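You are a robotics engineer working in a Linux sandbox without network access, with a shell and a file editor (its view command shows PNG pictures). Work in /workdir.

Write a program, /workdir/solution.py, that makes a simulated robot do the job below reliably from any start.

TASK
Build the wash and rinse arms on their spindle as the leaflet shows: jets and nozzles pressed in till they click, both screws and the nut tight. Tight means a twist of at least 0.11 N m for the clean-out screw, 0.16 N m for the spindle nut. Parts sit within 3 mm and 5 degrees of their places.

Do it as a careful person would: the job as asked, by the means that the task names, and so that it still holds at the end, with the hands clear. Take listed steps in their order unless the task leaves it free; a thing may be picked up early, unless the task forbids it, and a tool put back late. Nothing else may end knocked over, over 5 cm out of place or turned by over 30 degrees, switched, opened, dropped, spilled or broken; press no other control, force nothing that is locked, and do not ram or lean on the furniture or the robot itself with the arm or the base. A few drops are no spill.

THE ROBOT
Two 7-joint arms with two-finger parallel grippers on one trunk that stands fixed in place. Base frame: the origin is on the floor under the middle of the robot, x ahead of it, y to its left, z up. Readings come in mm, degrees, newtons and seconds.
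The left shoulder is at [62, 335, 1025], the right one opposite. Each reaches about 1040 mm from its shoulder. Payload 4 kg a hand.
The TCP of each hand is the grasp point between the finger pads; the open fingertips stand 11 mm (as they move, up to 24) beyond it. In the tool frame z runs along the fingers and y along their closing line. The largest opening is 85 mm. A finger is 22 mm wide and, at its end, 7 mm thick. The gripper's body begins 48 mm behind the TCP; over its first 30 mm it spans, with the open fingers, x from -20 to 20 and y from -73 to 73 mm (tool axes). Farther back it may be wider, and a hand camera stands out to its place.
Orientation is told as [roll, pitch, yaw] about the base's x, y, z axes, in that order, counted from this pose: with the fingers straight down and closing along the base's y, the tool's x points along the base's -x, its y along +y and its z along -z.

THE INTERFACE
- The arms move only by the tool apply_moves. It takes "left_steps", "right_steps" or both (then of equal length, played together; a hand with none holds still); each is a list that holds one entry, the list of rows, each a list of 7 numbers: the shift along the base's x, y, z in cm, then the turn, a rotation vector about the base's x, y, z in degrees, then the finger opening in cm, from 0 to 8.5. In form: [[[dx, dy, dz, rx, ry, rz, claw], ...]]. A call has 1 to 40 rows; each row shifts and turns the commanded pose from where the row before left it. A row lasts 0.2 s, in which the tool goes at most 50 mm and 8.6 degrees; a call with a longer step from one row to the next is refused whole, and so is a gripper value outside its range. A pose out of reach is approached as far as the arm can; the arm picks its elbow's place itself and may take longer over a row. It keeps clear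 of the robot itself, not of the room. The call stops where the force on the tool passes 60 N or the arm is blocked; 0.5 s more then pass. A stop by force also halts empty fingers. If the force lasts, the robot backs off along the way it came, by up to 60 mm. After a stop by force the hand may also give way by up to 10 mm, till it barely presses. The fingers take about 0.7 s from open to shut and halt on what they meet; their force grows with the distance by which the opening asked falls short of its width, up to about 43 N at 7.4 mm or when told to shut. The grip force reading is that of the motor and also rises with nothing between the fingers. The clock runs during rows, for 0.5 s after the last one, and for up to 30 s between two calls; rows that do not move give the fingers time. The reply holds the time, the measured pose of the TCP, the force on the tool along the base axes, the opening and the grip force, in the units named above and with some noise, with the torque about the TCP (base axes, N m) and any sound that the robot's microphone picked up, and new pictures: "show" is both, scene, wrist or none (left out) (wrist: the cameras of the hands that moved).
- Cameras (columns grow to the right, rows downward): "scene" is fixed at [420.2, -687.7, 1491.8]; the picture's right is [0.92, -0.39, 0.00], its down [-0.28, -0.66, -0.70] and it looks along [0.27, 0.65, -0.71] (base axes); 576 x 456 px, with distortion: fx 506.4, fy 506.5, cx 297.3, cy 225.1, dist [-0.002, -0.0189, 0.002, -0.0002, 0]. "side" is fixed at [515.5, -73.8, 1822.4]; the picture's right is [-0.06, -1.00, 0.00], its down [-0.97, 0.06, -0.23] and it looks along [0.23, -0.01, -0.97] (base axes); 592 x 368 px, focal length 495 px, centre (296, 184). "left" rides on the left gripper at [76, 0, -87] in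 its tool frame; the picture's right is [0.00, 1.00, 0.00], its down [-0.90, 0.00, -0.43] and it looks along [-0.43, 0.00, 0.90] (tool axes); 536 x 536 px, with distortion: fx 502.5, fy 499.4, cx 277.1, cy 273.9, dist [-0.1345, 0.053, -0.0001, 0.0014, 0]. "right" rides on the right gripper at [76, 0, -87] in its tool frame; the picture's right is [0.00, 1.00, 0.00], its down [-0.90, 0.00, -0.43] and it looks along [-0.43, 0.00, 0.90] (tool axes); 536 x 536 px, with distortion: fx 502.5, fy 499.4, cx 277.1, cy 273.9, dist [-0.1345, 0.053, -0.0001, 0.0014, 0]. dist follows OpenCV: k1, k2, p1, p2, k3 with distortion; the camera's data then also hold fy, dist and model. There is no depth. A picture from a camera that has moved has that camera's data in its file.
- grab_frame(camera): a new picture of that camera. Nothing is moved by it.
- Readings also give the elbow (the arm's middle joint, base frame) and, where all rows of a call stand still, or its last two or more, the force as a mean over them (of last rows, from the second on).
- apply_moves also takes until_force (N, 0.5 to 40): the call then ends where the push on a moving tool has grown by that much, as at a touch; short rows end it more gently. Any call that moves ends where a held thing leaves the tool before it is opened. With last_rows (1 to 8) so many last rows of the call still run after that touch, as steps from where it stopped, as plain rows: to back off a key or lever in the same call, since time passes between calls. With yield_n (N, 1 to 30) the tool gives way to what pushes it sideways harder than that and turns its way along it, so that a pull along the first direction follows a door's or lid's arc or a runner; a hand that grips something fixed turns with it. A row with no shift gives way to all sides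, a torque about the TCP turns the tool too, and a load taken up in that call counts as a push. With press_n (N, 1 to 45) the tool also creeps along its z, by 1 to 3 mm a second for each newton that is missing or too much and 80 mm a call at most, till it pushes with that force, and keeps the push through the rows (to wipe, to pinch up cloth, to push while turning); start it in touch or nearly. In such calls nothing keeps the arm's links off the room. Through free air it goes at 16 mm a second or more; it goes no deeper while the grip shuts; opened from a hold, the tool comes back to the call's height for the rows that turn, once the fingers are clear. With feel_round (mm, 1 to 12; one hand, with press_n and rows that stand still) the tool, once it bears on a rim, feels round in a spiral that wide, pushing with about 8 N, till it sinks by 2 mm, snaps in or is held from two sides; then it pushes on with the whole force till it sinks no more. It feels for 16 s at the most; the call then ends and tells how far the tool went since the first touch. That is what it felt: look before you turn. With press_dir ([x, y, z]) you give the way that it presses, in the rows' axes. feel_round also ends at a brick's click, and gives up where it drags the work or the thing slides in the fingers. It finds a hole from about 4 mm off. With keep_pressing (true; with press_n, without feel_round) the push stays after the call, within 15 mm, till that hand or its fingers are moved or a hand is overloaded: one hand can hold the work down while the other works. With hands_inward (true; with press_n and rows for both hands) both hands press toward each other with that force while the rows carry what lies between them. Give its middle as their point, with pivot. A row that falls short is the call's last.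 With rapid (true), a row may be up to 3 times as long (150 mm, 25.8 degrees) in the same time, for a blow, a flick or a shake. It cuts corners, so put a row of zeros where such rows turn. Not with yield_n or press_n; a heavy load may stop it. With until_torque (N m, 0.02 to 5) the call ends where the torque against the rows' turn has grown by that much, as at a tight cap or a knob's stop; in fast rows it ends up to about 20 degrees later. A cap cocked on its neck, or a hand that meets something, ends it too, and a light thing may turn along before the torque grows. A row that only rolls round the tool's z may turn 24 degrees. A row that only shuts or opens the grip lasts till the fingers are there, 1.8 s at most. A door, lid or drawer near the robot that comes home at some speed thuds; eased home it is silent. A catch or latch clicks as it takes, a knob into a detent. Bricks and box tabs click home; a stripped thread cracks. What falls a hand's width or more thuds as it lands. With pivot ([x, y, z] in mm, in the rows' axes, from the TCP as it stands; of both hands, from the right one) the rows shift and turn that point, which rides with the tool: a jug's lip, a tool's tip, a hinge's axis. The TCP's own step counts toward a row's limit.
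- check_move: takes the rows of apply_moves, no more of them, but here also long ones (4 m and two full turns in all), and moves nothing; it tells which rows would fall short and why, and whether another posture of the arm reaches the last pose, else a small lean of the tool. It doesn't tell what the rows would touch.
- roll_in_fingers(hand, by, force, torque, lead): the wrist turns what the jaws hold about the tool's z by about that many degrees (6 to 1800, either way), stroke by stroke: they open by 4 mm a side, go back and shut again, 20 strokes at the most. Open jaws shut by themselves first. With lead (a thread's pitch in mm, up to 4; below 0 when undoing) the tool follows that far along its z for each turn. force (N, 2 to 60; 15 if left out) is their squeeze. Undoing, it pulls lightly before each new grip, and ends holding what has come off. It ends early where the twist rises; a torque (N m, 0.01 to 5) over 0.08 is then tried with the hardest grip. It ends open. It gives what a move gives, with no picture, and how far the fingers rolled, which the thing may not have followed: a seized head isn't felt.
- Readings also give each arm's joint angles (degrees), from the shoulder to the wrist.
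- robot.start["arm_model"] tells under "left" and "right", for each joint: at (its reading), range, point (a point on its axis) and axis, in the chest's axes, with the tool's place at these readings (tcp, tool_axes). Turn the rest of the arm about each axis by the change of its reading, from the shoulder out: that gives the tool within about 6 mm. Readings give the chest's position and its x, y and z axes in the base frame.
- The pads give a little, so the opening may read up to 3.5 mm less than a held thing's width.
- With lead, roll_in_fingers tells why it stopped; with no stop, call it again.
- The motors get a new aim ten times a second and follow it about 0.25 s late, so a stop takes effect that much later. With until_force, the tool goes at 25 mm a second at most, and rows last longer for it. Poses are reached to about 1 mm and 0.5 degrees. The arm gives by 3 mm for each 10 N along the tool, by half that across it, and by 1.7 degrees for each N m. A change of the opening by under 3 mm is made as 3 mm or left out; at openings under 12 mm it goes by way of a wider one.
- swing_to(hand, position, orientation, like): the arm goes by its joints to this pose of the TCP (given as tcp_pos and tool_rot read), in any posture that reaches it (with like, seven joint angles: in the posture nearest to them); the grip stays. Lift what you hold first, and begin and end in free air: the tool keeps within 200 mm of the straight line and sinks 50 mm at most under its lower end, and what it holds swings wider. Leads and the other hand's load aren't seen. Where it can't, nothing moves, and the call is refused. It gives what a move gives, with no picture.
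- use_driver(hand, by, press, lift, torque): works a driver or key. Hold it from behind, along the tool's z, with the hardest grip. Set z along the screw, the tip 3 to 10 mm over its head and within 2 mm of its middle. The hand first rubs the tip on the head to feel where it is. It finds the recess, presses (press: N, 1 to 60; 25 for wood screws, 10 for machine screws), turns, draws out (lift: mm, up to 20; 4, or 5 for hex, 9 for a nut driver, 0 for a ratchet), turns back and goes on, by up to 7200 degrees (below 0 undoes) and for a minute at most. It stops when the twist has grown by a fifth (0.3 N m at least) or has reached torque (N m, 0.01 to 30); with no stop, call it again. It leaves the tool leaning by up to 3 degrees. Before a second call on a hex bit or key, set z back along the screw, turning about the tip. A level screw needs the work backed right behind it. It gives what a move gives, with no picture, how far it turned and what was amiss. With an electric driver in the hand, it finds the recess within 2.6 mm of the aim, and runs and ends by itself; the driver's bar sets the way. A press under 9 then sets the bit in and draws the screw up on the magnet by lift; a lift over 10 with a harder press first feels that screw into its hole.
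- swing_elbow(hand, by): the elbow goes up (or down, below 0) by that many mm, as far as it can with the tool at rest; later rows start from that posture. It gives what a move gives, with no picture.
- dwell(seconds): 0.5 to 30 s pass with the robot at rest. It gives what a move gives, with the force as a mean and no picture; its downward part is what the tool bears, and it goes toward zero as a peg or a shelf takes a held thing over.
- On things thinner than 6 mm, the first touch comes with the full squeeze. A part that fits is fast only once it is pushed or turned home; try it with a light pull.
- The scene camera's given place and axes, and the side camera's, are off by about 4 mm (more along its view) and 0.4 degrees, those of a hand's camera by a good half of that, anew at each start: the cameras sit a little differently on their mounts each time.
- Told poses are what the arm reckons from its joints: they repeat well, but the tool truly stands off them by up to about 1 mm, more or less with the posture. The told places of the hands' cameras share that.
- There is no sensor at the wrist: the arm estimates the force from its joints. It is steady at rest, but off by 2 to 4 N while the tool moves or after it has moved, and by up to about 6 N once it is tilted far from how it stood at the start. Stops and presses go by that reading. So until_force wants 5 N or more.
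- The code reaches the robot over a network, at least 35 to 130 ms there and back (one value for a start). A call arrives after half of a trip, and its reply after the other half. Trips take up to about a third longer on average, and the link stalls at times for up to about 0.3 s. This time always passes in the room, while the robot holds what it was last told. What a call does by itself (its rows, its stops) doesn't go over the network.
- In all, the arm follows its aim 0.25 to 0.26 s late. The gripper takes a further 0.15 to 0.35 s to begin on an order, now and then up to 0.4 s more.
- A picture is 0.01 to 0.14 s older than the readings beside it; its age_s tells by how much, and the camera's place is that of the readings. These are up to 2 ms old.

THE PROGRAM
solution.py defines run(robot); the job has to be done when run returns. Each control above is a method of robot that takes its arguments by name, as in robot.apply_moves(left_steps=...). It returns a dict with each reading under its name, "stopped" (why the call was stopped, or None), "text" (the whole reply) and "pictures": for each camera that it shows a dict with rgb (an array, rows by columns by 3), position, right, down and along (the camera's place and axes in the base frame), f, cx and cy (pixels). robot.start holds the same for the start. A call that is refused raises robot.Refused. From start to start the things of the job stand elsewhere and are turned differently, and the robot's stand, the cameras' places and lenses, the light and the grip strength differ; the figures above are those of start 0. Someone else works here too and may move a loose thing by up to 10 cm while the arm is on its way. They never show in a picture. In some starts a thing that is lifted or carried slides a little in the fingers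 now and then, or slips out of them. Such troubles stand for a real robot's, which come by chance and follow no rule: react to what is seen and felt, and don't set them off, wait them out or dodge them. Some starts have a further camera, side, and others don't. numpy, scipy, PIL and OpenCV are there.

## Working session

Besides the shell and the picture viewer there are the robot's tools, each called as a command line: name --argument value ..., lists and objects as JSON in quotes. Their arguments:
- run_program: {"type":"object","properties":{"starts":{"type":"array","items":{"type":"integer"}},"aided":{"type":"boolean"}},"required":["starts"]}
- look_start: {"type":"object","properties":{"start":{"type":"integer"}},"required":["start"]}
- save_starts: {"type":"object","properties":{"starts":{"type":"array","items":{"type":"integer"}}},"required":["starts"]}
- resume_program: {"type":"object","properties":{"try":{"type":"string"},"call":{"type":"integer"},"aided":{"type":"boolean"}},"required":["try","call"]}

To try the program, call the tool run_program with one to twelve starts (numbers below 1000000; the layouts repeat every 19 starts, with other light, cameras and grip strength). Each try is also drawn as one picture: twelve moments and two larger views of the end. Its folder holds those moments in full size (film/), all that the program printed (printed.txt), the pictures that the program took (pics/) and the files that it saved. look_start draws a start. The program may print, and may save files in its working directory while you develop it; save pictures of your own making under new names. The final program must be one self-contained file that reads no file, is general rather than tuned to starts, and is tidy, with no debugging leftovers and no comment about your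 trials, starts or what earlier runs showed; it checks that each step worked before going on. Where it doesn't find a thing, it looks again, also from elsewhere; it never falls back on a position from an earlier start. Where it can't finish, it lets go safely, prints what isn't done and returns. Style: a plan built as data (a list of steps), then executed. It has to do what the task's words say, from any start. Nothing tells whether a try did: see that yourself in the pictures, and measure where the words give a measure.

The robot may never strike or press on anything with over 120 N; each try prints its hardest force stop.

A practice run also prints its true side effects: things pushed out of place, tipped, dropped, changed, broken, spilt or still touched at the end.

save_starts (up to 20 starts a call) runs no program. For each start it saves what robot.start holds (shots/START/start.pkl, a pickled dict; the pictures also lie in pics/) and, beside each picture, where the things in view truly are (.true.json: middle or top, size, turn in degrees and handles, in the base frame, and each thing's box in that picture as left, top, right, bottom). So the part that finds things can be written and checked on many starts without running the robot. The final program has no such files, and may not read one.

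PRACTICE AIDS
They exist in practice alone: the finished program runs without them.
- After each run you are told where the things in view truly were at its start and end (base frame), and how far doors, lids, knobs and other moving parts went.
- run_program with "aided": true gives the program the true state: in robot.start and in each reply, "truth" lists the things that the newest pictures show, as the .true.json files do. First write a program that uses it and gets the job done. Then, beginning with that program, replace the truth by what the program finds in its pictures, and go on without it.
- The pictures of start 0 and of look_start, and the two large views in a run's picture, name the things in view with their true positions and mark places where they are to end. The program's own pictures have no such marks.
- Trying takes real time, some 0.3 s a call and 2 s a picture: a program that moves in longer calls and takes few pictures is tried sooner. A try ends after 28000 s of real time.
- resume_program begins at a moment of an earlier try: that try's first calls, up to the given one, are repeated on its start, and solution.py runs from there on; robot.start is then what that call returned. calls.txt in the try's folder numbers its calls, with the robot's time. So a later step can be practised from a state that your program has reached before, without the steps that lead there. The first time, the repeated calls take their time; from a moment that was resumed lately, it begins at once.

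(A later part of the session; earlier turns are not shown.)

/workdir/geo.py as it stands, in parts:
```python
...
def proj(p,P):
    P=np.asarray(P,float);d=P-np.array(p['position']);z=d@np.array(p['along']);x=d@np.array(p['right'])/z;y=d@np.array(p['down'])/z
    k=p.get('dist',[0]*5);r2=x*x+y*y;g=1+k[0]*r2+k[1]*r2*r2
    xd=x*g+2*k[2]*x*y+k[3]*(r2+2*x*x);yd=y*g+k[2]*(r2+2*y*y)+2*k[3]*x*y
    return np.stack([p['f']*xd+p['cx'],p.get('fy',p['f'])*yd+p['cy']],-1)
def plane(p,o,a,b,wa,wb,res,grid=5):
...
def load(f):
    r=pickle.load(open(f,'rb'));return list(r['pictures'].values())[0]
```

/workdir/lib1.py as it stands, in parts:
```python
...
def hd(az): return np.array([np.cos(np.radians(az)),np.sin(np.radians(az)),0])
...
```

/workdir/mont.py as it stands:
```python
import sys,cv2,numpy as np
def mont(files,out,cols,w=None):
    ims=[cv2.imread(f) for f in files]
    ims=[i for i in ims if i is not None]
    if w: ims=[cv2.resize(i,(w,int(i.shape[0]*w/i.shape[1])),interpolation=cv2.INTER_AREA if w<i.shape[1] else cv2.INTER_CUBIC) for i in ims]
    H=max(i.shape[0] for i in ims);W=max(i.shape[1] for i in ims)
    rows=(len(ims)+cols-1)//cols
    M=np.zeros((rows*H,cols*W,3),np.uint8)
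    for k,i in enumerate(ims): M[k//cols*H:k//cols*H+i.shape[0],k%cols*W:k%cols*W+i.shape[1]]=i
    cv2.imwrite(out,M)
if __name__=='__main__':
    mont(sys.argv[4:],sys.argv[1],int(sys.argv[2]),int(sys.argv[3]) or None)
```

```bash
cd /workdir; R=runs/012_start0; cat $R/printed.txt | cut -c1-260 | sed 's/stopped in row.*/STOP/' | grep -v "TRUE top\|TRUE wash arm"; python3 mont.py v/m.png 4 450 $R/h0.png $R/h1.png $R/n0_a.png $R/n0_1.png $R/n0_3.png $R/n0_4.png $R/n1_1.png $R/n1_5.png
```

```text
261 l go[ 560  250 1000] -> [559.7, 250.2, 1000.2] [-0.1, 34.9, 159.8] F [-0.3, 0.0, -2.8] T [-0.08, -0.23, 0.14] w 85.0 0.0 t 447.5  
262 r go[ 630.3 -114.5  926.6] -> [630.4, -113.8, 926.5] [0.0, 19.9, -160.3] F [0.9, -1.7, 0.3] T [0.15, 0.06, 0.01] w 0.0 34.9 t 449.7  
263 r go[ 630.3 -114.5  884.6]{'until_force': 8} -> [630.1, -114.3, 884.1] [-0.1, 19.9, -159.8] F [-0.6, -1.4, -0.3] T [0.12, -0.11, 0.11] w 0.0 34.9 t 452.2  
264 r sweep{'until_force': 12} -> [675.1, 17.0, 884.4] [-0.1, 19.9, -159.8] F [-0.2, -1.6, -0.1] T [0.15, -0.1, -0.03] w 0.0 34.7 t 459.1  
265 r go[671.1  15.  954.4] -> [671.1, 15.3, 954.3] [-0.1, 20.1, -159.8] F [0.0, -1.0, -0.4] T [0.21, 0.05, -0.17] w 0.0 34.4 t 461.0  
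266 r go[ 600 -250  960] -> [599.3, -250.8, 959.4] [-0.1, 34.8, -160.0] F [-0.5, -1.8, -0.7] T [0.26, -0.16, 0.15] w 24.1 0.0 t 463.4  
267 l go[695.7  14.1 956.5] -> [695.5, 14.1, 955.8] [0.0, 35.0, 105.0] F [-1.0, 2.0, -3.8] T [-0.56, -0.18, -0.08] w 40.9 0.0 t 465.6  
    TRUE rinse arm [719.0, -73.0, 863.0] 100.0 0 [851.0, 875.0]
269 l go[703.4  15.8 916.5] -> [703.8, 16.2, 916.6] [0.0, 34.9, 100.1] F [0.2, -0.8, -0.9] T [-0.02, -0.22, -0.01] w 40.9 0.1 t 466.7  
270 l go[703.4  15.8 886.5]{'until_force': 6} -> [703.4, 15.3, 887.0] [0.0, 34.9, 100.1] F [0.7, 0.2, -0.1] T [0.07, -0.05, -0.12] w 40.9 0.1 t 468.7  
271 l grip 0 -> [703.4, 15.2, 887.2] [-0.1, 35.0, 100.1] F [0.8, 0.2, 0.0] T [0.05, -0.07, -0.13] w 17.8 42.1 t 470.3  
    TRUE rinse arm [719.0, -73.0, 863.0] 99.0 0 [851.0, 875.0]
273 r go[ 655.5 -267.1  947. ] -> [655.8, -266.8, 948.2] [-0.3, 35.2, -160.1] F [-0.1, -2.4, -0.4] T [0.14, -0.03, 0.08] w 24.1 0.0 t 472.4  
274 r go[ 655.5 -267.1  812. ] -> [655.0, -267.5, 811.7] [0.0, 34.9, -160.2] F [-0.3, -1.6, -0.9] T [0.17, -0.19, 0.14] w 24.1 0.0 t 474.4  
276 r go[ 655.5 -267.1  799. ] -> [655.5, -266.9, 799.1] [0.1, 34.9, -160.2] F [-0.1, -2.0, -0.4] T [0.25, -0.11, 0.07] w 24.1 0.0 t 476.1  
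277 r go[ 655.5 -267.1  787. ] -> [655.4, -266.9, 787.3] [0.1, 34.9, -159.7] F [0.2, -0.6, 0.7] T [-0.09, 0.09, 0.0] w 24.1 0.1 t 477.7  
278 r grip 0 -> [655.4, -266.9, 787.2] [0.0, 34.9, -159.7] F [0.1, -0.7, 0.7] T [-0.1, 0.09, 0.01] w 14.0 42.6 t 479.1  
off [  4.9   1.6 -19.2]
279 r go[ 655.4 -266.9  802.2] -> [655.1, -266.8, 802.4] [0.1, 34.9, -159.7] F [0.3, -1.7, -0.2] T [0.12, 0.06, -0.14] w 14.0 42.7 t 480.9  
280 r go[ 655.5 -267.1  947. ] -> [655.6, -267.2, 947.1] [0.1, 34.9, -159.7] F [0.4, -2.4, -0.5] T [0.22, 0.02, 0.11] w 14.0 42.7 t 483.1  
phi 100.07548303266405
282 r go[ 718.7 -190.2  934.2] -> [719.1, -189.6, 934.2] [0.0, 35.3, -160.1] F [0.2, -1.4, 0.3] T [0.12, 0.1, -0.02] w 14.0 42.6 t 484.8  
284 r go[ 733.7 -184.8  921.2] -> [732.8, -185.5, 920.9] [0.0, 35.1, -159.9] F [-0.2, -0.7, -0.7] T [0.07, -0.1, -0.08] w 14.0 42.9 t 486.9  
285 r go[ 733.7 -184.8  914.2] -> [734.3, -185.1, 913.9] [0.0, 35.1, -159.9] F [0.5, -1.5, 0.9] T [0.04, 0.16, 0.12] w 14.0 42.8 t 488.5  
    TRUE rinse arm [719.0, -73.0, 863.0] 100.0 0 [851.0, 875.0]
    TRUE rinse nozzle [739.0, -183.0, 885.0] -90.0 0 [875.0, 895.0]
287 r go[ 733.7 -184.8  895.2]{'until_force': 6} -> [734.0, -185.3, 907.1] [0.1, 35.1, -159.8] F [0.5, -1.5, 0.6] T [0.03, 0.02, 0.07] w 14.0 42.5 t 490.8 STOP
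    TRUE rinse arm [719.0, -73.0, 863.0] 100.0 1 [849.0, 877.0]
    TRUE rinse nozzle [739.0, -183.0, 878.0] -90.0 3 [868.0, 889.0]
top z [ 738.9 -183.7  887.9]
289 r {'press_n': 8, 'feel_round': 3, 'press_dir': [0, 0, -1]} -> [733.1, -185.3, 903.3] [0.5, 35.5, -160.4] F [2.3, -6.5, 7.6] T [0.02, -0.24, -0.05] w 14.0 42.6 t 508.3 the right tool went since the first touch: [-0.9, -0.3, -3.2] 
    TRUE rinse arm [719.0, -73.0, 863.0] 100.0 2 [846.0, 880.0]
    TRUE rinse nozzle [738.0, -183.0, 875.0] -86.0 2 [865.0, 885.0]
top z [ 738.  -183.7  884.1]
291 r grip 22 -> [733.3, -185.2, 903.2] [0.6, 35.6, -160.4] F [0.9, -2.4, -1.2] T [0.27, 0.04, 0.23] w 22.4 0.1 t 510.3  
292 r go[ 733.3 -185.2  923.2] -> [730.3, -181.6, 917.0] [-0.2, 34.9, -160.4] F [-0.7, -1.7, -0.3] T [0.1, -0.2, -0.01] w 22.4 0.1 t 511.3  
    TRUE rinse arm [719.0, -73.0, 863.0] 100.0 1 [848.0, 878.0]
    TRUE rinse nozzle [739.0, -183.0, 877.0] -86.0 2 [867.0, 887.0]
294 r grip 0 -> [730.3, -181.6, 917.1] [-0.2, 34.9, -160.4] F [-0.7, -1.7, -0.3] T [0.11, -0.21, 0.0] w 0.0 34.8 t 513.0  
295 r go[ 734.  -184.9  896.2]{'until_force': 6} -> [730.8, -181.4, 913.2] [-0.2, 34.9, -160.3] F [0.0, -1.0, 1.0] T [0.06, 0.01, -0.02] w 0.0 34.2 t 514.5 STOP
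tip z [ 735.43008629 -179.71478641  886.98526452]
296 r {'press_n': 15, 'press_dir': [0, 0, -1]} -> [731.9, -180.3, 911.6] [0.4, 35.8, -159.7] F [-0.3, -1.7, 13.1] T [0.12, 0.03, 0.14] w 0.0 34.4 t 516.1  
tip z [ 736.53008629 -178.61478641  885.38526452]
297 r {'press_n': 25, 'press_dir': [0, 0, -1]} -> [733.0, -178.9, 910.3] [0.6, 36.5, -159.4] F [-3.6, -1.1, 24.5] T [0.04, 0.03, 0.07] w 0.0 34.6 t 517.7  
tip z [ 737.63008629 -177.21478641  884.08526452]
298 r {'press_n': 35, 'press_dir': [0, 0, -1]} -> [733.6, -178.4, 909.7] [0.9, 37.1, -159.3] F [-5.3, -2.6, 34.6] T [0.03, 0.05, 0.07] w 0.0 34.4 t 519.3  
tip z [ 738.23008629 -176.71478641  883.48526452]
299 r {'press_n': 45, 'press_dir': [0, 0, -1]} -> [735.0, -177.6, 909.2] [1.2, 37.7, -159.1] F [-7.7, -3.6, 44.2] T [-0.01, 0.06, 0.13] w 0.0 34.5 t 520.9  
tip z [ 739.63008629 -175.91478641  882.98526452]
300 r go[ 735.  -177.6  929.2] -> [733.9, -177.9, 909.5] [0.5, 36.6, -159.5] F [-0.2, 0.1, 20.2] T [0.12, -0.06, 0.11] w 0.0 34.4 t 522.7  
301 r go[ 734.  -184.9  926.2] -> [731.1, -188.9, 909.6] [0.2, 35.1, -159.8] F [-0.6, -1.4, 3.4] T [-0.01, 0.05, -0.01] w 0.0 33.1 t 523.7  
302 r go[ 734.  -184.9  926.2] -> [733.2, -184.7, 925.2] [0.2, 35.0, -159.8] F [0.3, -2.1, -0.1] T [0.29, 0.01, 0.06] w 0.0 34.6 t 524.6  
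303 r go[ 734.  -184.9  896.2]{'until_force': 6} -> [734.3, -184.2, 911.7] [0.2, 35.0, -159.7] F [-0.5, -2.0, 1.5] T [0.24, -0.08, 0.1] w 0.0 34.3 t 526.8 STOP
tip z [ 738.93008629 -182.51478641  885.48526452]
304 r go[ 734.  -184.9  941.2] -> [734.0, -185.6, 940.6] [0.0, 34.8, -159.9] F [0.8, -1.2, -0.2] T [0.11, 0.1, 0.05] w 0.0 34.9 t 527.8  
    TRUE rinse arm [719.0, -73.0, 863.0] 101.0 2 [847.0, 880.0]
    TRUE rinse nozzle [741.0, -184.0, 875.0] -87.0 7 [864.0, 886.0]
306 r go[ 655.5 -317.1  947. ] -> [655.2, -317.3, 947.1] [-0.2, 35.3, -160.2] F [0.4, -1.1, -0.2] T [0.12, 0.06, 0.12] w 24.1 0.0 t 529.6  
307 r go[ 655.5 -317.1  812. ] -> [655.6, -316.4, 811.3] [0.1, 34.8, -160.0] F [0.6, -2.1, 0.1] T [0.21, 0.08, 0.2] w 24.1 0.1 t 531.2  
309 r go[ 655.5 -317.1  799. ] -> [655.8, -317.2, 798.9] [0.1, 34.7, -160.0] F [-0.1, -1.1, 0.4] T [0.13, 0.06, 0.04] w 24.1 0.1 t 532.9  
310 r go[ 655.5 -317.1  787. ] -> [655.9, -317.5, 787.2] [-0.3, 35.1, -160.2] F [-0.3, -0.8, 0.0] T [-0.07, 0.01, 0.03] w 24.1 0.1 t 534.3  
311 r grip 0 -> [655.9, -317.5, 787.4] [-0.3, 35.1, -160.2] F [-0.1, -0.8, 0.2] T [-0.04, 0.03, 0.09] w 14.0 42.9 t 535.9  
off [  4.4   2.2 -19.4]
312 r go[ 655.9 -317.5  802.4] -> [655.4, -317.9, 802.7] [-0.3, 35.1, -160.2] F [0.6, -2.4, -0.9] T [0.21, 0.07, 0.05] w 14.0 42.8 t 537.7  
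313 r go[ 655.5 -317.1  947. ] -> [655.6, -317.2, 947.1] [-0.2, 35.1, -160.2] F [0.0, -1.8, -0.2] T [0.1, -0.01, 0.17] w 14.0 42.9 t 539.3  
phi 101.63165095605828
315 r go[ 711.3 -137.4  934.4] -> [710.7, -137.5, 933.5] [0.1, 35.2, -159.8] F [0.3, -2.4, 0.4] T [0.18, 0.01, 0.1] w 14.0 43.0 t 541.9  
317 r go[ 726.3 -131.9  921.4] -> [726.7, -131.9, 921.7] [0.1, 35.1, -159.8] F [-0.1, -0.8, 0.4] T [0.0, 0.04, 0.02] w 14.0 42.6 t 544.0  
318 r go[ 726.3 -131.9  914.4] -> [726.0, -132.0, 914.7] [-0.3, 34.8, -160.1] F [0.4, -1.8, 0.4] T [0.19, 0.01, 0.1] w 14.0 42.8 t 545.6  
    TRUE rinse arm [719.0, -73.0, 863.0] 101.0 2 [847.0, 880.0]
    TRUE rinse nozzle [740.0, -184.0, 875.0] -87.0 7 [864.0, 886.0]
    TRUE rinse nozzle [729.0, -130.0, 886.0] -88.0 3 [876.0, 897.0]
320 r go[ 726.3 -131.9  895.4]{'until_force': 6} -> [726.6, -132.5, 907.3] [0.1, 35.1, -159.9] F [-0.2, -2.6, 1.2] T [0.19, 0.03, 0.13] w 14.0 42.5 t 547.9 STOP
    TRUE rinse arm [719.0, -73.0, 863.0] 101.0 2 [847.0, 880.0]
    TRUE rinse nozzle [741.0, -184.0, 875.0] -87.0 7 [864.0, 886.0]
    TRUE rinse nozzle [730.0, -130.0, 879.0] -87.0 2 [868.0, 889.0]
top z [ 731.  -130.3  887.9]
322 r {'press_n': 8, 'feel_round': 3, 'press_dir': [0, 0, -1]} -> [729.8, -130.6, 905.0] [0.4, 35.6, -159.9] F [-0.1, 1.0, 7.6] T [0.14, 0.12, 0.05] w 13.6 42.5 t 565.3 the right tool went since the first touch: [3.1, 1.9, -2.1] 
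    TRUE rinse arm [719.0, -73.0, 863.0] 101.0 2 [846.0, 880.0]
    TRUE rinse nozzle [741.0, -184.0, 875.0] -87.0 7 [863.0, 886.0]
    TRUE rinse nozzle [732.0, -129.0, 877.0] -82.0 16 [865.0, 889.0]
top z [ 734.2 -128.4  885.6]
324 r grip 22 -> [729.7, -130.5, 905.1] [0.5, 35.6, -159.8] F [1.3, -1.0, -0.4] T [0.02, 0.12, 0.08] w 22.4 0.1 t 567.2  
325 r go[ 729.7 -130.5  925.1] -> [729.8, -133.3, 917.7] [0.9, 35.2, -160.0] F [1.7, -0.6, 1.0] T [-0.01, 0.18, 0.03] w 22.4 0.1 t 569.0  
    TRUE rinse arm [719.0, -73.0, 863.0] 101.0 2 [846.0, 880.0]
    TRUE rinse nozzle [741.0, -184.0, 875.0] -87.0 7 [864.0, 886.0]
    TRUE rinse nozzle [732.0, -129.0, 878.0] -82.0 16 [866.0, 890.0]
327 r grip 0 -> [730.8, -133.6, 917.6] [0.9, 35.2, -160.0] F [0.5, -1.1, 0.8] T [-0.06, -0.02, 0.02] w 0.0 34.6 t 570.5  
328 r go[ 726.1 -131.4  896.2]{'until_force': 6} -> [729.3, -132.3, 914.2] [0.5, 35.4, -160.3] F [-0.1, -2.0, 1.5] T [0.17, -0.05, 0.18] w 0.0 34.8 t 572.1 STOP
tip z [ 733.93008629 -130.61478641  887.98526452]
329 r {'press_n': 15, 'press_dir': [0, 0, -1]} -> [733.7, -131.5, 912.6] [0.1, 36.3, -160.0] F [3.4, -0.9, 12.1] T [0.19, -0.16, 0.05] w 0.0 32.9 t 573.6  
tip z [ 738.33008629 -129.81478641  886.38526452]
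330 r {'press_n': 25, 'press_dir': [0, 0, -1]} -> [737.9, -130.0, 909.8] [0.1, 37.5, -159.9] F [5.5, 0.1, 22.1] T [0.24, -0.5, -0.03] w 0.0 32.8 t 575.2  
tip z [ 742.53008629 -128.31478641  883.58526452]
331 r {'press_n': 35, 'press_dir': [0, 0, -1]} -> [740.5, -128.5, 897.6] [0.2, 37.4, -160.0] F [12.5, 2.6, 24.0] T [0.06, -0.08, 0.11] w 0.0 32.8 t 576.8  
tip z [ 745.13008629 -126.81478641  871.38526452]
332 r {'press_n': 45, 'press_dir': [0, 0, -1]} -> [746.2, -126.4, 889.2] [0.4, 38.0, -160.1] F [0.7, -0.7, 1.0] T [0.07, -0.01, 0.04] w 0.0 33.4 t 578.9 stops so far: 1|STOP
tip z [ 750.83008629 -124.71478641  862.98526452]
333 r go[ 746.2 -126.4  909.2] -> [746.3, -125.9, 909.3] [0.5, 38.0, -160.0] F [0.0, -0.6, -1.5] T [0.08, -0.08, -0.12] w 0.0 34.7 t 580.7 heard: thud, thud|stops so far: 1 
334 r go[ 726.1 -131.4  926.2] -> [726.2, -132.2, 926.5] [0.6, 38.1, -160.0] F [-0.7, -1.7, -0.7] T [0.2, -0.1, 0.04] w 0.0 34.8 t 581.7 stops so far: 1 
335 r go[ 726.1 -131.4  926.2] -> [725.5, -130.6, 925.6] [0.5, 38.0, -160.0] F [0.3, -2.0, 0.0] T [0.16, 0.08, 0.1] w 0.0 34.3 t 582.7 stops so far: 1 
336 r go[ 726.1 -131.4  896.2]{'until_force': 6} -> [727.0, -131.5, 896.3] [0.0, 35.3, -160.1] F [1.1, -1.9, 0.1] T [0.12, 0.2, 0.1] w 0.0 34.5 t 585.5 stops so far: 1 
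tip z [ 731.63008629 -129.81478641  870.08526452]
337 r go[ 726.1 -131.4  941.2] -> [726.1, -131.6, 941.9] [-0.4, 35.0, -160.3] F [0.0, -1.1, 0.5] T [0.01, 0.13, -0.01] w 0.0 34.3 t 586.5 stops so far: 1 
    TRUE rinse arm [718.0, -73.0, 863.0] 99.0 2 [846.0, 881.0]
    TRUE rinse nozzle [736.0, -184.0, 874.0] -89.0 7 [863.0, 886.0]
339 l grip 36 -> [703.5, 14.9, 891.0] [-0.3, 34.7, 99.3] F [-1.3, 0.5, -3.9] T [-0.36, -0.25, 0.17] w 36.0 0.0 t 588.0 stops so far: 1 
340 l go[703.5  14.9 951. ] -> [703.3, 14.8, 950.8] [-0.3, 34.6, 99.3] F [-0.8, -0.6, -3.7] T [-0.11, -0.33, -0.05] w 36.0 0.1 t 589.1 stops so far: 1 
    TRUE rinse arm [718.0, -73.0, 863.0] 99.0 2 [846.0, 881.0]
    TRUE rinse nozzle [736.0, -184.0, 875.0] -89.0 7 [863.0, 886.0]
342 r go[ 560 -380 1000] -> [559.2, -379.9, 999.8] [0.3, 25.2, -169.9] F [-0.5, -0.1, 0.0] T [0.01, -0.05, -0.1] w 84.7 0.0 t 591.4 stops so far: 1 
real 403.1101734638214
```

View /workdir/v/m.png

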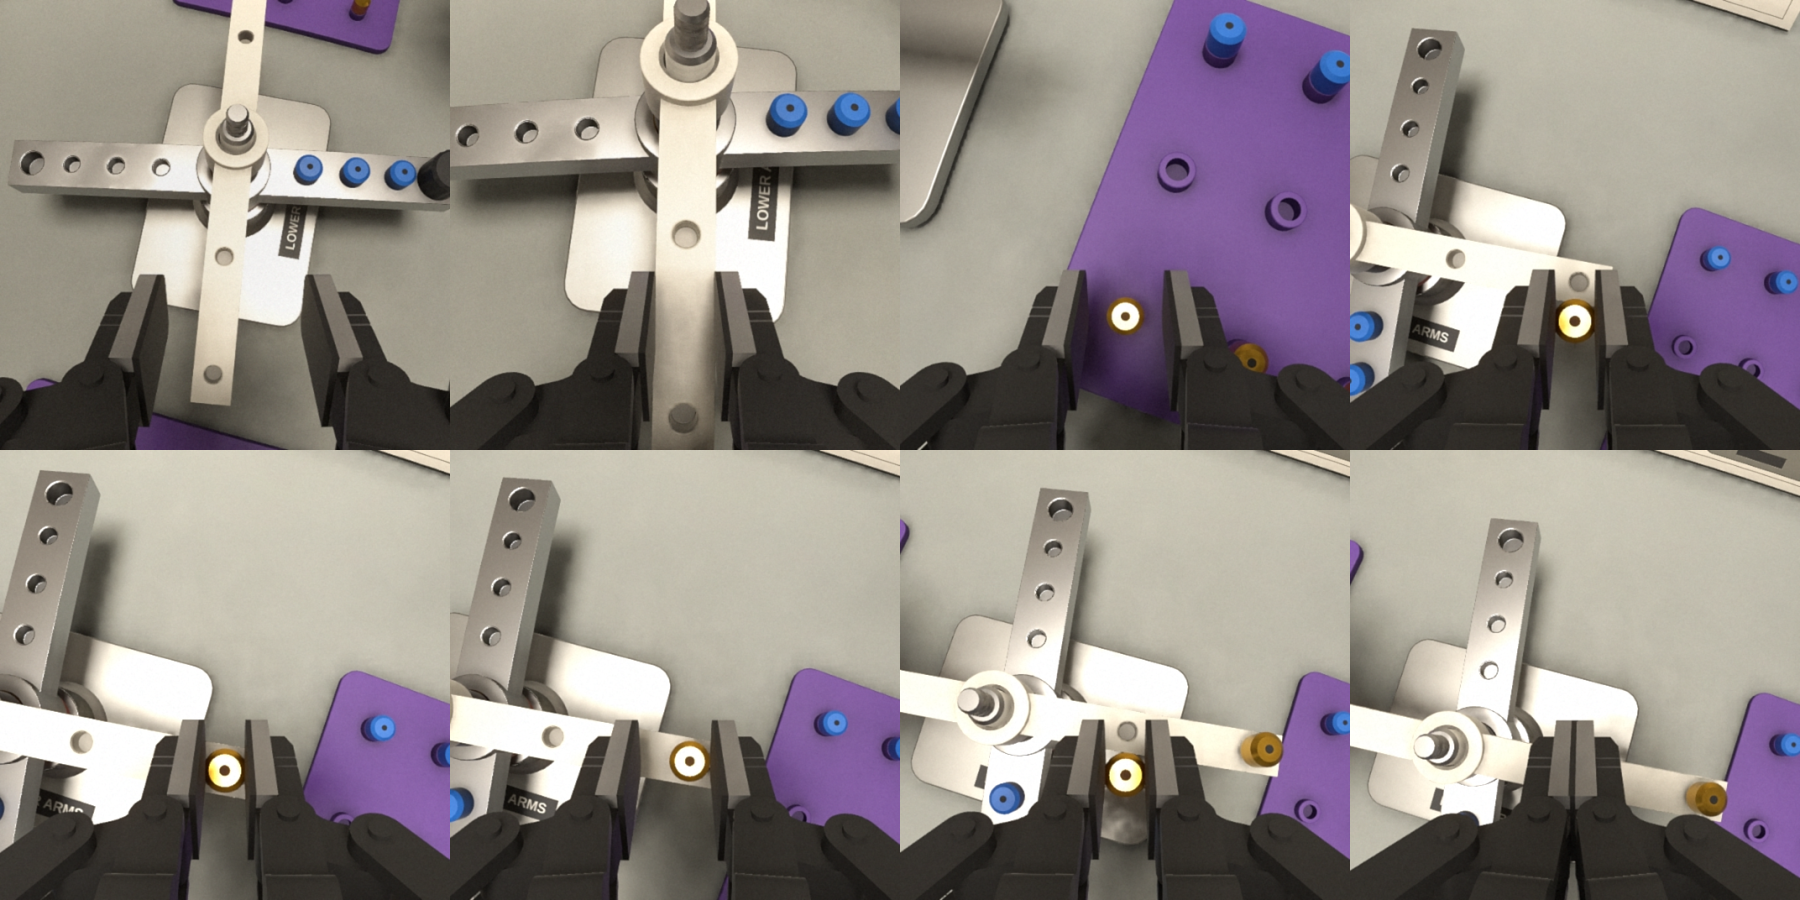

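```bash
cd /workdir && cat > /tmp/a.py <<'EOF'
import sys; sys.path.insert(0,'/workdir')
from geo import *
from lib1 import *
def L(f):
    r=pickle.load(open(f,'rb')); return list(r['pictures'].values())[0], r['state']
ims=[]
p,s=L('runs/012_start0/n0_1.pkl'); print(s['right_tcp_pos'])
ims.append(plane(p,[738.6,-183.2,872],[0,-1,0],[-1,0,0],15,15,0.07))
c=np.array(s['right_tcp_pos'])+[4.9,1.6,-19.2]; print(c)
ims.append(plane(p,c,[0,-1,0],[-1,0,0],15,15,0.07))
p,s=L('runs/012_start0/n0_4.pkl')
ims.append(plane(p,[738.6,-183.2,887],[0,-1,0],[-1,0,0],15,15,0.07))
p,s=L('runs/012_start0/n0_a.pkl')
ims.append(plane(p,[660.3,-265.3,768],[0,-1,0],[-1,0,0],15,15,0.07))
top=np.hstack(ims); ims=[]
p,s=L('runs/011_start0/d0.pkl')
ims.append(plane(p,[613.4,-111,895],hd(200),[0,0,-1],15,15,0.07))
p,s=L('runs/011_start0/d3.pkl')
ims.append(plane(p,[613.4,-111,875],hd(200),[0,0,-1],15,15,0.07))
p,s=L('runs/010_start0/n0_1.pkl')
ims.append(cv2.resize(p['rgb'][290:400,215:325,::-1],(429,429),interpolation=cv2.INTER_CUBIC))
p,s=L('runs/010_start0/nutside0.pkl')
ims.append(cv2.resize(p['rgb'][360:440,60:140,::-1],(429,429),interpolation=cv2.INTER_CUBIC))
cv2.imwrite('v/m.png',np.vstack([top,np.hstack(ims)]))
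EOF
python3 /tmp/a.py
```

```text
[719.1, -189.6, 934.2]
[ 724. -188.  915.]
```

View /workdir/v/m.png

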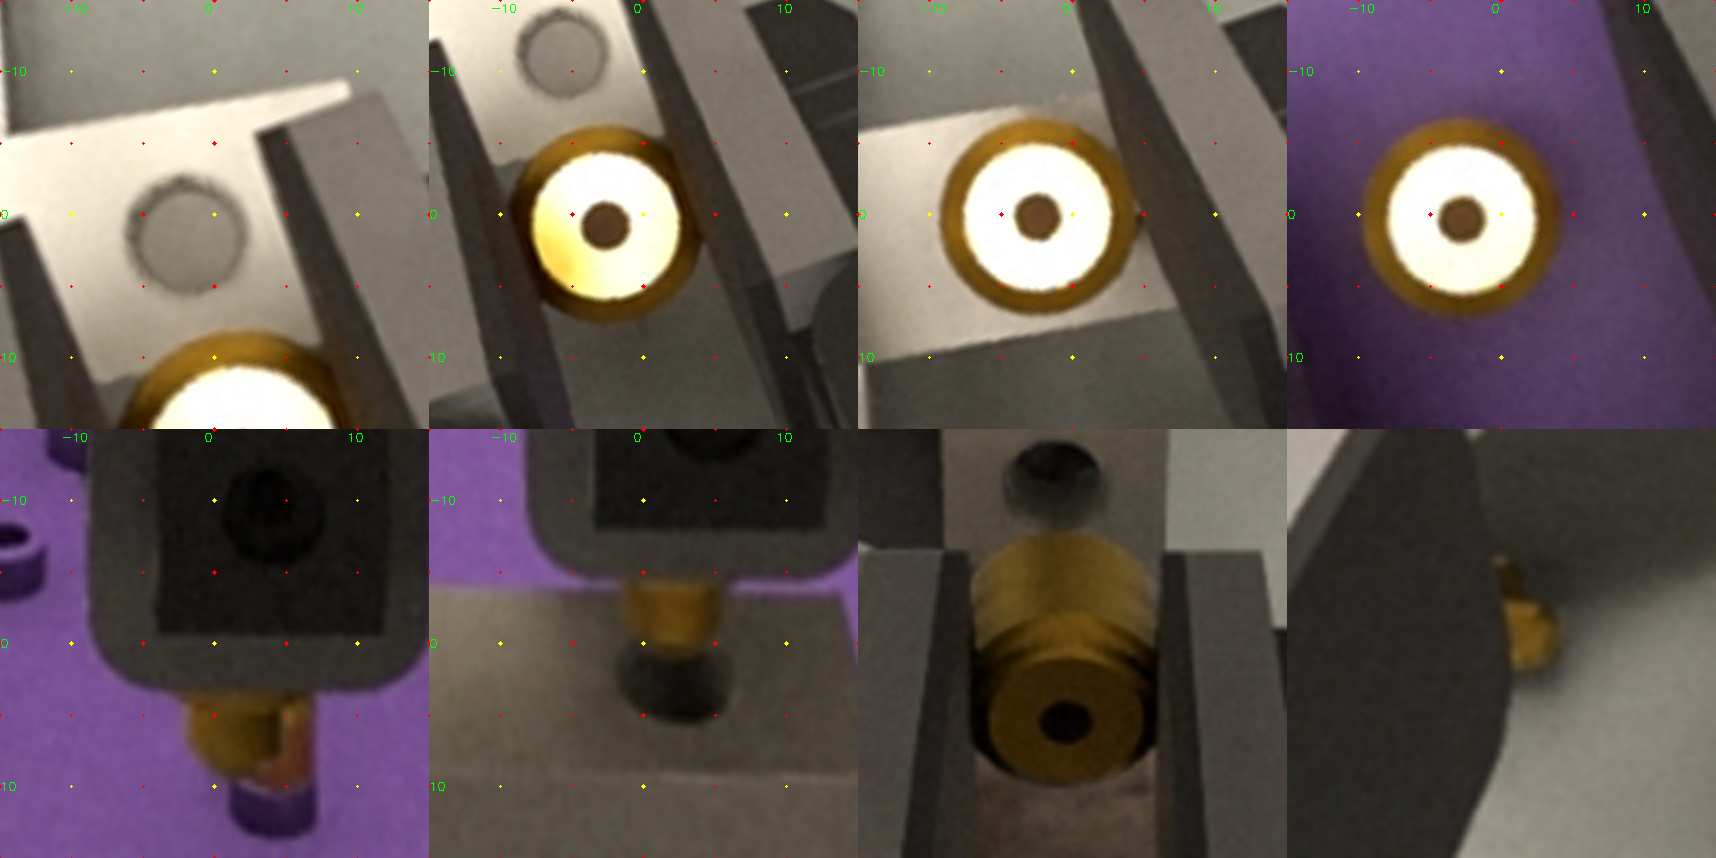

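```bash
cd /workdir && head -75 runs/008_start0/printed.txt | cut -c1-170 | grep -v "TRUE spindle\|TRUE thrust" | sed 's/stopped in row.*/STOP/' | awk '/TRUE wash jet/{l=$0;next} {if(l)print l; l=""; print}' | sed -n 8,62p
```

```text
127 r go[ 725.5 -265.3  899. ] -> [725.3, -265.3, 899.2] [0.2, 0.1, -163.3] F [0.2, -0.6, 0.1] T [0.0, 0.03, -0.08] w 16.1 43.2 t 290.9  
129 r go[ 624.1 -101.5  890. ] -> [623.9, -101.4, 890.1] [0.0, 0.1, -163.0] F [-0.7, -0.2, 0.6] T [0.01, -0.18, 0.0] w 16.1 43.1 t 292.8  
130 r go[ 624.1 -101.5  865. ] -> [624.0, -101.9, 865.1] [0.0, 0.1, -163.0] F [0.3, -0.5, 0.3] T [0.06, 0.08, 0.0] w 16.1 42.3 t 293.7  
    TRUE wash arm [719.0, -72.0, 811.0] -163.0 0 [795.0, 828.0]
    TRUE wash jet [623.0, -101.0, 840.0] -90.0 0 [829.0, 850.0]
133 r go[ 624.1 -101.5  835. ]{'until_force': 5} -> [623.4, -101.6, 844.3] [0.0, -0.1, -162.9] F [-0.4, -1.6, 1.0] T [0.3, -0.07, -0.09] w 16.1 43.1 t 297.2 stopped in ro
    TRUE wash arm [718.0, -73.0, 813.0] -164.0 4 [786.0, 840.0]
    TRUE wash jet [622.0, -101.0, 819.0] -90.0 0 [808.0, 830.0]
135 r {'press_n': 8} -> [623.6, -101.2, 842.6] [0.0, -0.1, -162.9] F [-5.1, -1.9, 7.8] T [0.12, -0.11, -0.04] w 16.1 42.9 t 299.1  
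    TRUE wash arm [719.0, -73.0, 813.0] -164.0 5 [784.0, 842.0]
    TRUE wash jet [622.0, -101.0, 817.0] -90.0 0 [807.0, 828.0]
137 r {'press_n': 12} -> [623.3, -100.5, 842.0] [-0.1, 0.0, -162.8] F [-6.3, -2.3, 12.0] T [0.12, -0.07, -0.05] w 16.1 43.0 t 301.0  
    TRUE wash arm [719.0, -73.0, 813.0] -164.0 5 [783.0, 843.0]
    TRUE wash jet [622.0, -100.0, 817.0] -89.0 0 [806.0, 827.0]
139 r {'press_n': 16} -> [623.4, -100.8, 841.5] [-0.1, 0.0, -162.8] F [-7.7, -2.6, 15.6] T [0.15, -0.04, -0.05] w 16.1 42.5 t 302.9  
    TRUE wash arm [719.0, -73.0, 813.0] -164.0 6 [783.0, 844.0]
    TRUE wash jet [622.0, -100.0, 816.0] -89.0 0 [806.0, 827.0]
141 r {'press_n': 22} -> [623.1, -100.0, 840.6] [-0.1, 0.1, -162.8] F [-9.1, -3.3, 21.6] T [0.1, 0.06, -0.03] w 16.1 42.9 t 304.8  
    TRUE wash arm [719.0, -73.0, 813.0] -164.0 6 [782.0, 845.0]
    TRUE wash jet [622.0, -100.0, 815.0] -89.0 0 [805.0, 826.0]
143 r {'press_n': 30} -> [622.8, -99.8, 837.4] [0.0, 0.2, -162.9] F [-11.4, -5.1, 29.1] T [0.05, 0.21, -0.08] w 16.1 42.7 t 306.7 heard: snap 
    TRUE wash arm [719.0, -73.0, 813.0] -165.0 7 [781.0, 846.0]
    TRUE wash jet [621.0, -99.0, 814.0] -88.0 6 [803.0, 825.0]
145 r {'press_n': 40} -> [622.5, -99.5, 836.8] [0.1, 0.4, -163.0] F [-17.7, -7.4, 41.2] T [0.05, 0.17, -0.15] w 15.7 43.0 t 308.6  
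    TRUE wash arm [719.0, -73.0, 813.0] -165.0 7 [780.0, 847.0]
    TRUE wash jet [621.0, -99.0, 813.0] -88.0 6 [802.0, 825.0]
147 r go[622.5 -99.5 843.8] -> [622.6, -99.3, 837.5] [-0.1, 0.4, -163.0] F [-13.5, -3.8, 30.2] T [-0.19, -0.05, -0.13] w 15.7 42.3 t 310.3  
148 r grip 26 -> [622.7, -99.6, 839.8] [0.0, 0.2, -163.0] F [0.4, -0.3, 1.8] T [0.0, 0.08, -0.1] w 26.2 0.0 t 312.6  
149 r go[622.7 -99.6 889.8] -> [624.6, -101.6, 867.4] [-0.3, -0.1, -163.0] F [-0.5, -0.4, -0.1] T [0.12, -0.2, -0.09] w 26.2 0.1 t 313.8  
    TRUE wash arm [719.0, -72.0, 811.0] -163.0 0 [795.0, 828.0]
    TRUE wash jet [624.0, -102.0, 824.0] -85.0 0 [813.0, 834.0]
151 r go[ 725.5 -315.3  899. ] -> [725.4, -315.0, 899.0] [0.0, -0.1, -162.8] F [-0.6, -0.4, 0.9] T [0.05, -0.05, -0.11] w 26.2 0.0 t 315.9  
152 r go[ 725.5 -315.3  809. ] -> [725.0, -316.0, 808.7] [0.1, -0.1, -162.8] F [-0.1, -1.0, 0.7] T [0.15, 0.0, -0.09] w 26.2 0.0 t 317.3  
153 r go[ 725.5 -315.3  784.7] -> [726.2, -314.9, 785.6] [0.1, -0.1, -163.3] F [-0.3, -0.4, -0.4] T [0.01, 0.01, -0.07] w 26.2 0.1 t 318.6  
154 r grip 0 -> [726.2, -314.9, 785.6] [0.1, -0.1, -163.3] F [-0.3, -0.4, -0.4] T [0.0, 0.03, -0.06] w 16.1 43.1 t 320.2  
155 r go[ 725.5 -315.3  809. ] -> [725.0, -314.5, 808.8] [0.1, -0.1, -163.3] F [0.2, -0.6, -0.1] T [0.18, 0.07, -0.17] w 16.1 42.7 t 321.6  
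156 r go[ 725.5 -315.3  899. ] -> [725.4, -315.8, 899.7] [0.1, 0.2, -163.3] F [0.1, -0.9, 0.6] T [0.18, -0.11, -0.15] w 16.1 42.4 t 323.0  
158 r go[650.8 -93.4 890. ] -> [650.5, -92.7, 889.2] [-0.2, -0.1, -162.8] F [-0.5, -1.4, -0.9] T [0.26, -0.12, -0.15] w 16.1 43.6 t 325.1  
159 r go[650.8 -93.4 865. ] -> [651.7, -94.8, 864.6] [0.2, 0.0, -163.4] F [0.0, 0.2, 0.2] T [-0.14, 0.02, -0.03] w 16.1 42.2 t 326.1  
    TRUE wash arm [719.0, -72.0, 811.0] -163.0 0 [795.0, 828.0]
    TRUE wash jet [650.0, -94.0, 838.0] -90.0 0 [828.0, 849.0]
162 r go[650.8 -93.4 835. ]{'until_force': 5} -> [650.5, -93.3, 847.4] [0.2, 0.1, -163.3] F [-1.0, -2.3, 1.2] T [0.3, -0.18, 0.05] w 16.1 42.3 t 329.4 STOP
    TRUE wash arm [719.0, -73.0, 813.0] -164.0 5 [785.0, 840.0]
```

```bash
cd /workdir && cat > /tmp/a.py <<'EOF'
import sys; sys.path.insert(0,'/workdir')
from geo import *
from lib1 import *
def L(f):
    r=pickle.load(open(f,'rb')); return list(r['pictures'].values())[0], r['state']
def cyl(p,c,rings,zoom=8,half=45):
    u=proj(p,np.array([*c,760.])).astype(int)
    im=cv2.resize(p['rgb'][u[1]-half:u[1]+half,u[0]-half:u[0]+half,::-1],None,fx=zoom*.75,fy=zoom*.75,interpolation=cv2.INTER_CUBIC)
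    im=np.clip((im/255.)**0.7*255,0,255).astype(np.uint8)
    for r,z in rings:
        a=np.linspace(0,6.283,36); P=np.stack([c[0]+r*np.cos(a),c[1]+r*np.sin(a),z+0*a],-1)
        for q in (proj(p,P)-u+half+0.5)*zoom*.75: cv2.circle(im,tuple(q.astype(int)),1,(0,255,0),-1)
    return im
p,s=L('runs/010_start0/n0_a.pkl')
# locate dot
ims=[]
def dot(p,c,z):
    g=cv2.GaussianBlur(plane(p,[*c,z],[1,0,0],[0,1,0],5,5,0.1,0).astype(np.float32).sum(2),(0,0),10)
    i,j=np.unravel_index(g[10:-10,10:-10].argmin(),(81,81)); return np.array(c)+[(j-40)*.1,(i-40)*.1]
c=dot(p,[660.3,-263],768); print(c)
ims.append(cyl(p,c,[(5.2,768),(7,766),(7,757),(6.5,748)]))
ims.append(cyl(p,c,[]))
p,s=L('runs/012_start0/n0_a.pkl')
c=dot(p,[790,-263],769); print(c)
ims.append(cyl(p,c,[(6,769),(8,767),(8,758),(7.5,748)],half=45)[:540,:540] if proj(p,np.array([*c,760.]))[1]>45 else ims[0]*0)
cv2.imwrite('v/m.png',np.hstack(ims))
EOF
python3 /tmp/a.py
```

```text
[ 659. -263.]
[ 790.1 -262.7]
```

View /workdir/v/m.png

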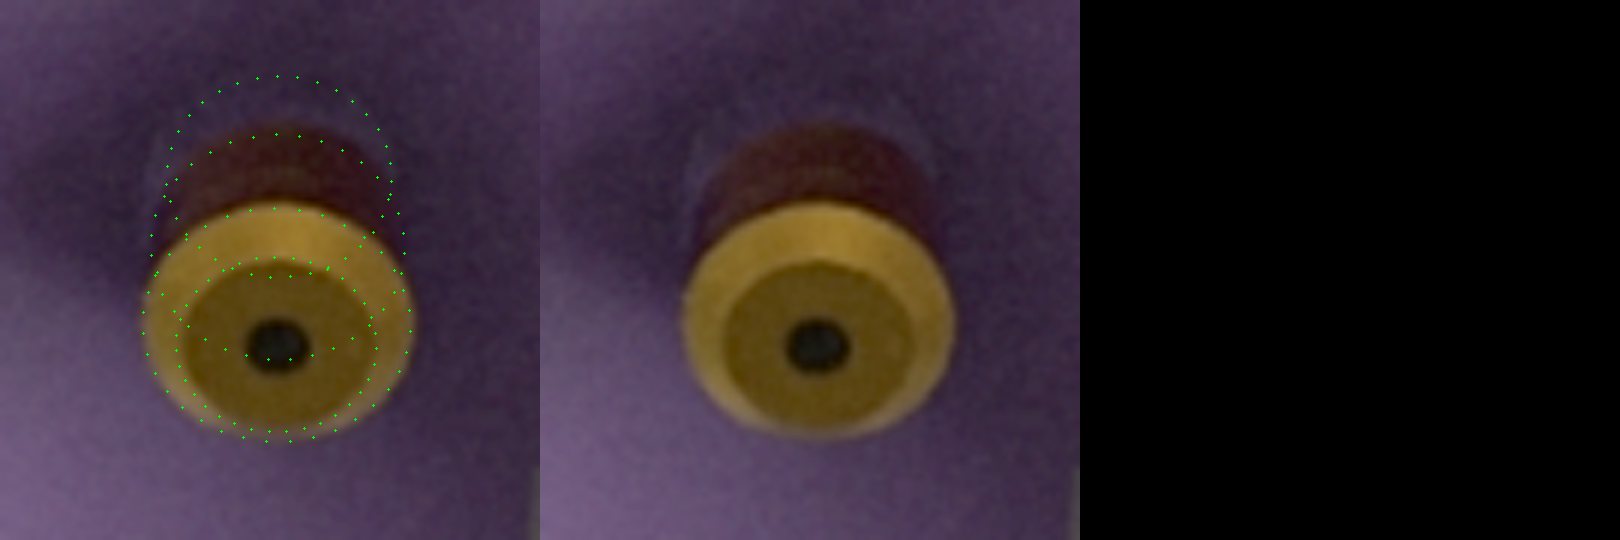

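```bash
cd /workdir && python3 - <<'EOF'
import pickle,numpy as np
for i in range(19):
    s=pickle.load(open(f'shots/{i}/start.pkl','rb'))
    print(i,s['left_tcp_pos'],s['left_tool_rot'][2],np.round(s['left_joint angles']).astype(int),s['right_tcp_pos'],np.round(s['right_joint angles']).astype(int),list(s['pictures']), np.round(s['chest position']))
p=s['pictures']['left']; print({k:v for k,v in p.items() if k!='rgb'}); print(s.keys())
print(s['arm_model']['left'])
EOF
```

```text
0 [456.6, 57.6, 1017.9] -0.3 [ 22  26 -19  79   9  76 138] [454.2, -299.3, 1084.8] [-45  31 -82  85  31  90 144] ['scene', 'right', 'left', 'side'] [  -0.    0. 1025.]
1 [373.2, 48.2, 1029.6] 0.0 [ 23  19 -26  89   8  74 130] [464.2, -283.1, 1072.4] [-40  32 -80  85  32  89 142] ['scene', 'right', 'left', 'side'] [  -0.    0. 1025.]
2 [446.5, 110.1, 1088.8] 0.0 [ 14  20 -22  76   7  86 144] [494.3, -385.5, 993.6] [  27   25   52   93  -21   72 -152] ['scene', 'right', 'left', 'side'] [   0.   -0. 1025.]
3 [528.2, 126.5, 1020.9] 0.0 [  3  33 -36  72  19  81 142] [492.5, -319.2, 1043.9] [-40  32 -69  84  30  84 150] ['scene', 'right', 'left', 'side'] [   0.   -0. 1025.]
4 [453.4, 75.3, 1094.4] 0.0 [ 21  23 -19  70   7  88 141] [539.9, -413.2, 1017.7] [  28   38   70   80  -35   86 -140] ['scene', 'right', 'left', 'side'] [   0.   -0. 1025.]
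5 [373.0, 48.0, 1038.3] -0.1 [ 23  18 -26  88   8  76 130] [417.9, -347.9, 1069.3] [117 -40  76  96  38  94 138] ['scene', 'right', 'left', 'side'] [  -0.    0. 1025.]
6 [529.7, 123.9, 1019.6] 0.1 [  4  34 -36  72  19  81 142] [441.7, -316.8, 1091.7] [-50  31 -87  86  31  92 145] ['scene', 'right', 'left', 'side'] [  -0.    0. 1025.]
7 [532.7, 107.5, 1020.0] 0.0 [  8  34 -32  69  18  81 142] [482.0, -382.4, 992.5] [  41   34   78   96  -34   79 -137] ['scene', 'right', 'left', 'side'] [   0.    0. 1025.]
8 [451.7, 84.4, 1036.3] -0.1 [ 14  24 -27  80  11  78 138] [488.6, -410.5, 994.0] [  35   35   75   93  -34   79 -135] ['scene', 'right', 'left', 'side'] [  -0.    0. 1025.]
9 [526.9, 133.1, 997.9] -0.2 [  2  34 -37  76  20  77 142] [488.3, -349.6, 1083.4] [  43   26   72   82  -25   89 -152] ['scene', 'right', 'left', 'side'] [  -0.   -0. 1025.]
10 [541.2, 46.2, 1086.6] 0.0 [ 22  37 -21  48  13  96 142] [523.4, -410.4, 1016.4] [  26   31   59   84  -27   80 -146] ['scene', 'right', 'left', 'side'] [   0.    0. 1025.]
11 [458.0, 42.6, 993.2] -0.1 [ 23  29 -20  80  10  73 136] [456.3, -295.2, 1054.7] [-44  36 -85  89  36  88 139] ['scene', 'right', 'left', 'side'] [  -0.    0. 1025.]
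12 [538.7, 66.0, 1077.4] 0.0 [ 16  36 -28  54  16  94 141] [457.8, -292.3, 1022.6] [-44  39 -86  93  40  85 135] ['scene', 'right', 'left', 'side'] [  -0.    0. 1025.]
13 [529.6, 121.6, 1013.3] -0.1 [  7  32 -29  72  16  79 144] [457.7, -292.9, 1074.5] [-44  33 -83  86  32  90 142] ['scene', 'right', 'left', 'side'] [  -0.   -0. 1025.]
14 [446.9, 108.3, 1058.7] 0.0 [ 14  21 -23  80   8  80 143] [495.5, -299.1, 1013.7] [-34  31 -61  88  27  77 151] ['scene', 'right', 'left', 'side'] [   0.    0. 1025.]
15 [530.9, 117.1, 993.2] 0.2 [  6  34 -32  74  18  76 142] [479.4, -394.5, 1061.5] [  38   27   73   86  -26   86 -144] ['scene', 'right', 'left', 'side'] [  -0.   -0. 1025.]
16 [528.7, 125.1, 1006.1] -0.1 [  3  34 -36  74  20  78 142] [495.9, -406.0, 1095.2] [  30   26   65   78  -23   91 -148] ['scene', 'right', 'left', 'side'] [   0.   -0. 1025.]
17 [374.5, 31.7, 1030.4] -0.1 [ 40  18  -5  87   2  74 135] [492.8, -388.2, 1054.6] [  29   23   54   85  -18   82 -154] ['scene', 'right', 'left', 'side'] [  -0.   -0. 1025.]
18 [455.6, 60.5, 1021.7] 0.0 [ 24  26 -16  79   7  76 140] [477.3, -406.5, 1070.3] [  29   21   58   85  -18   84 -151] ['scene', 'right', 'left', 'side'] [  -0.    0. 1025.]
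{'position': array([ 380.3,   60. , 1108.2]), 'right': array([5.e-04, 1.e+00, 1.e-04]), 'down': array([ 9.024e-01, -5.000e-04,  4.308e-01]), 'along': array([ 4.308e-01, -1.000e-04, -9.024e-01]), 'f': 502.5, 'cx': 277.1, 'cy': 273.9, 'fy': 499.4, 'dist': array([-1.345e-01,  5.300e-02, -1.000e-04,  1.400e-03,  0.000e+00]), 'model': 'radial', 'age_s': 0.04}
dict_keys(['stopped', 'text', 'clock', 'left_tcp_pos', 'left_tool_rot', 'left_ft_force', 'left_torque', 'left_grip_width', 'left_gripper_force', 'left_joint angles', 'left_elbow', 'right_tcp_pos', 'right_tool_rot', 'right_ft_force', 'right_torque', 'right_grip_width', 'right_gripper_force', 'right_joint angles', 'right_elbow', 'chest position', 'chest axes', 'pictures', 'arm_model'])
{'at': [23.78, 25.53, -16.2, 79.23, 7.09, 76.26, 139.84], 'range': [[-175.0, 175.0], [-126.0, 126.0], [-175.0, 175.0], [2.0, 145.0], [-175.0, 175.0], [-117.0, 117.0], [-175.0, 175.0]], 'point': [[60.0, 330.0, -128.4], [62.2, 334.9, 0.0], [147.7, 304.2, 189.8], [226.7, 262.7, 380.5], [377.5, 127.2, 331.6], [456.0, 60.7, 306.4], [455.8, 60.5, 139.0]], 'axis': [[0.0, 0.0, -1.0], [0.4032, 0.9151, 0.0], [0.3944, -0.1737, 0.9024], [0.6176, 0.7773, -0.1202], [0.7422, -0.6265, -0.2379], [0.645, 0.7642, -0.0003], [-0.0005, 0.0, -1.0]], 'slides': [False, False, False, False, False, False, False], 'tcp': [455.7, 60.5, -3.1], 'tool_axes': [[-1.0, 0.0, 0.0005], [0.0, 1.0, 0.0], [-0.0005, 0.0, -1.0]]}
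```

```bash
cd /workdir && df -h . | tail -1; ls runs/012_start0/pics | head -8; cat runs/012_start0/pics/$(ls runs/012_start0/pics | grep json | head -1); du -sh runs; python3 -c "
import pickle;r=pickle.load(open('runs/012_start0/h1.pkl','rb'));print(r['truth'][0]);print([t['name'] for t in r['truth']])"
```

```text
/dev/vda        252G  1.8G   80G   3% /
304_right.json
304_right.png
312_left.json
312_left.png
317_left.json
317_left.png
320_right.json
320_right.png
{"position": [648.0, -98.4, 1048.5], "right": [0.3451, -0.9386, 0.0042], "down": [-0.9345, -0.3432, 0.0948], "along": [-0.0875, -0.0367, -0.9955], "f": 502.5, "cx": 277.1, "cy": 273.9, "fy": 499.4, "dist": [-0.1345, 0.053, -0.0001, 0.0014, 0], "model": "radial", "age_s": 0.093}315M	runs
{'name': 'spindle stand', 'centre': [719.0, -73.0, 820.0], 'size': [180.0, 130.0, 160.0], 'yaw': -85.0, 'tilt': 0, 'foot_top_z': [740.0, 900.0]}
['spindle stand', 'thrust washer', 'wash arm', 'arm spacer', 'rinse arm', 'top washer', 'clean-out screw', 'clean-out screw', 'wash jet', 'wash jet', 'wash jet', 'wash jet', 'wash jet', 'wash jet', 'rinse nozzle', 'rinse nozzle']
```

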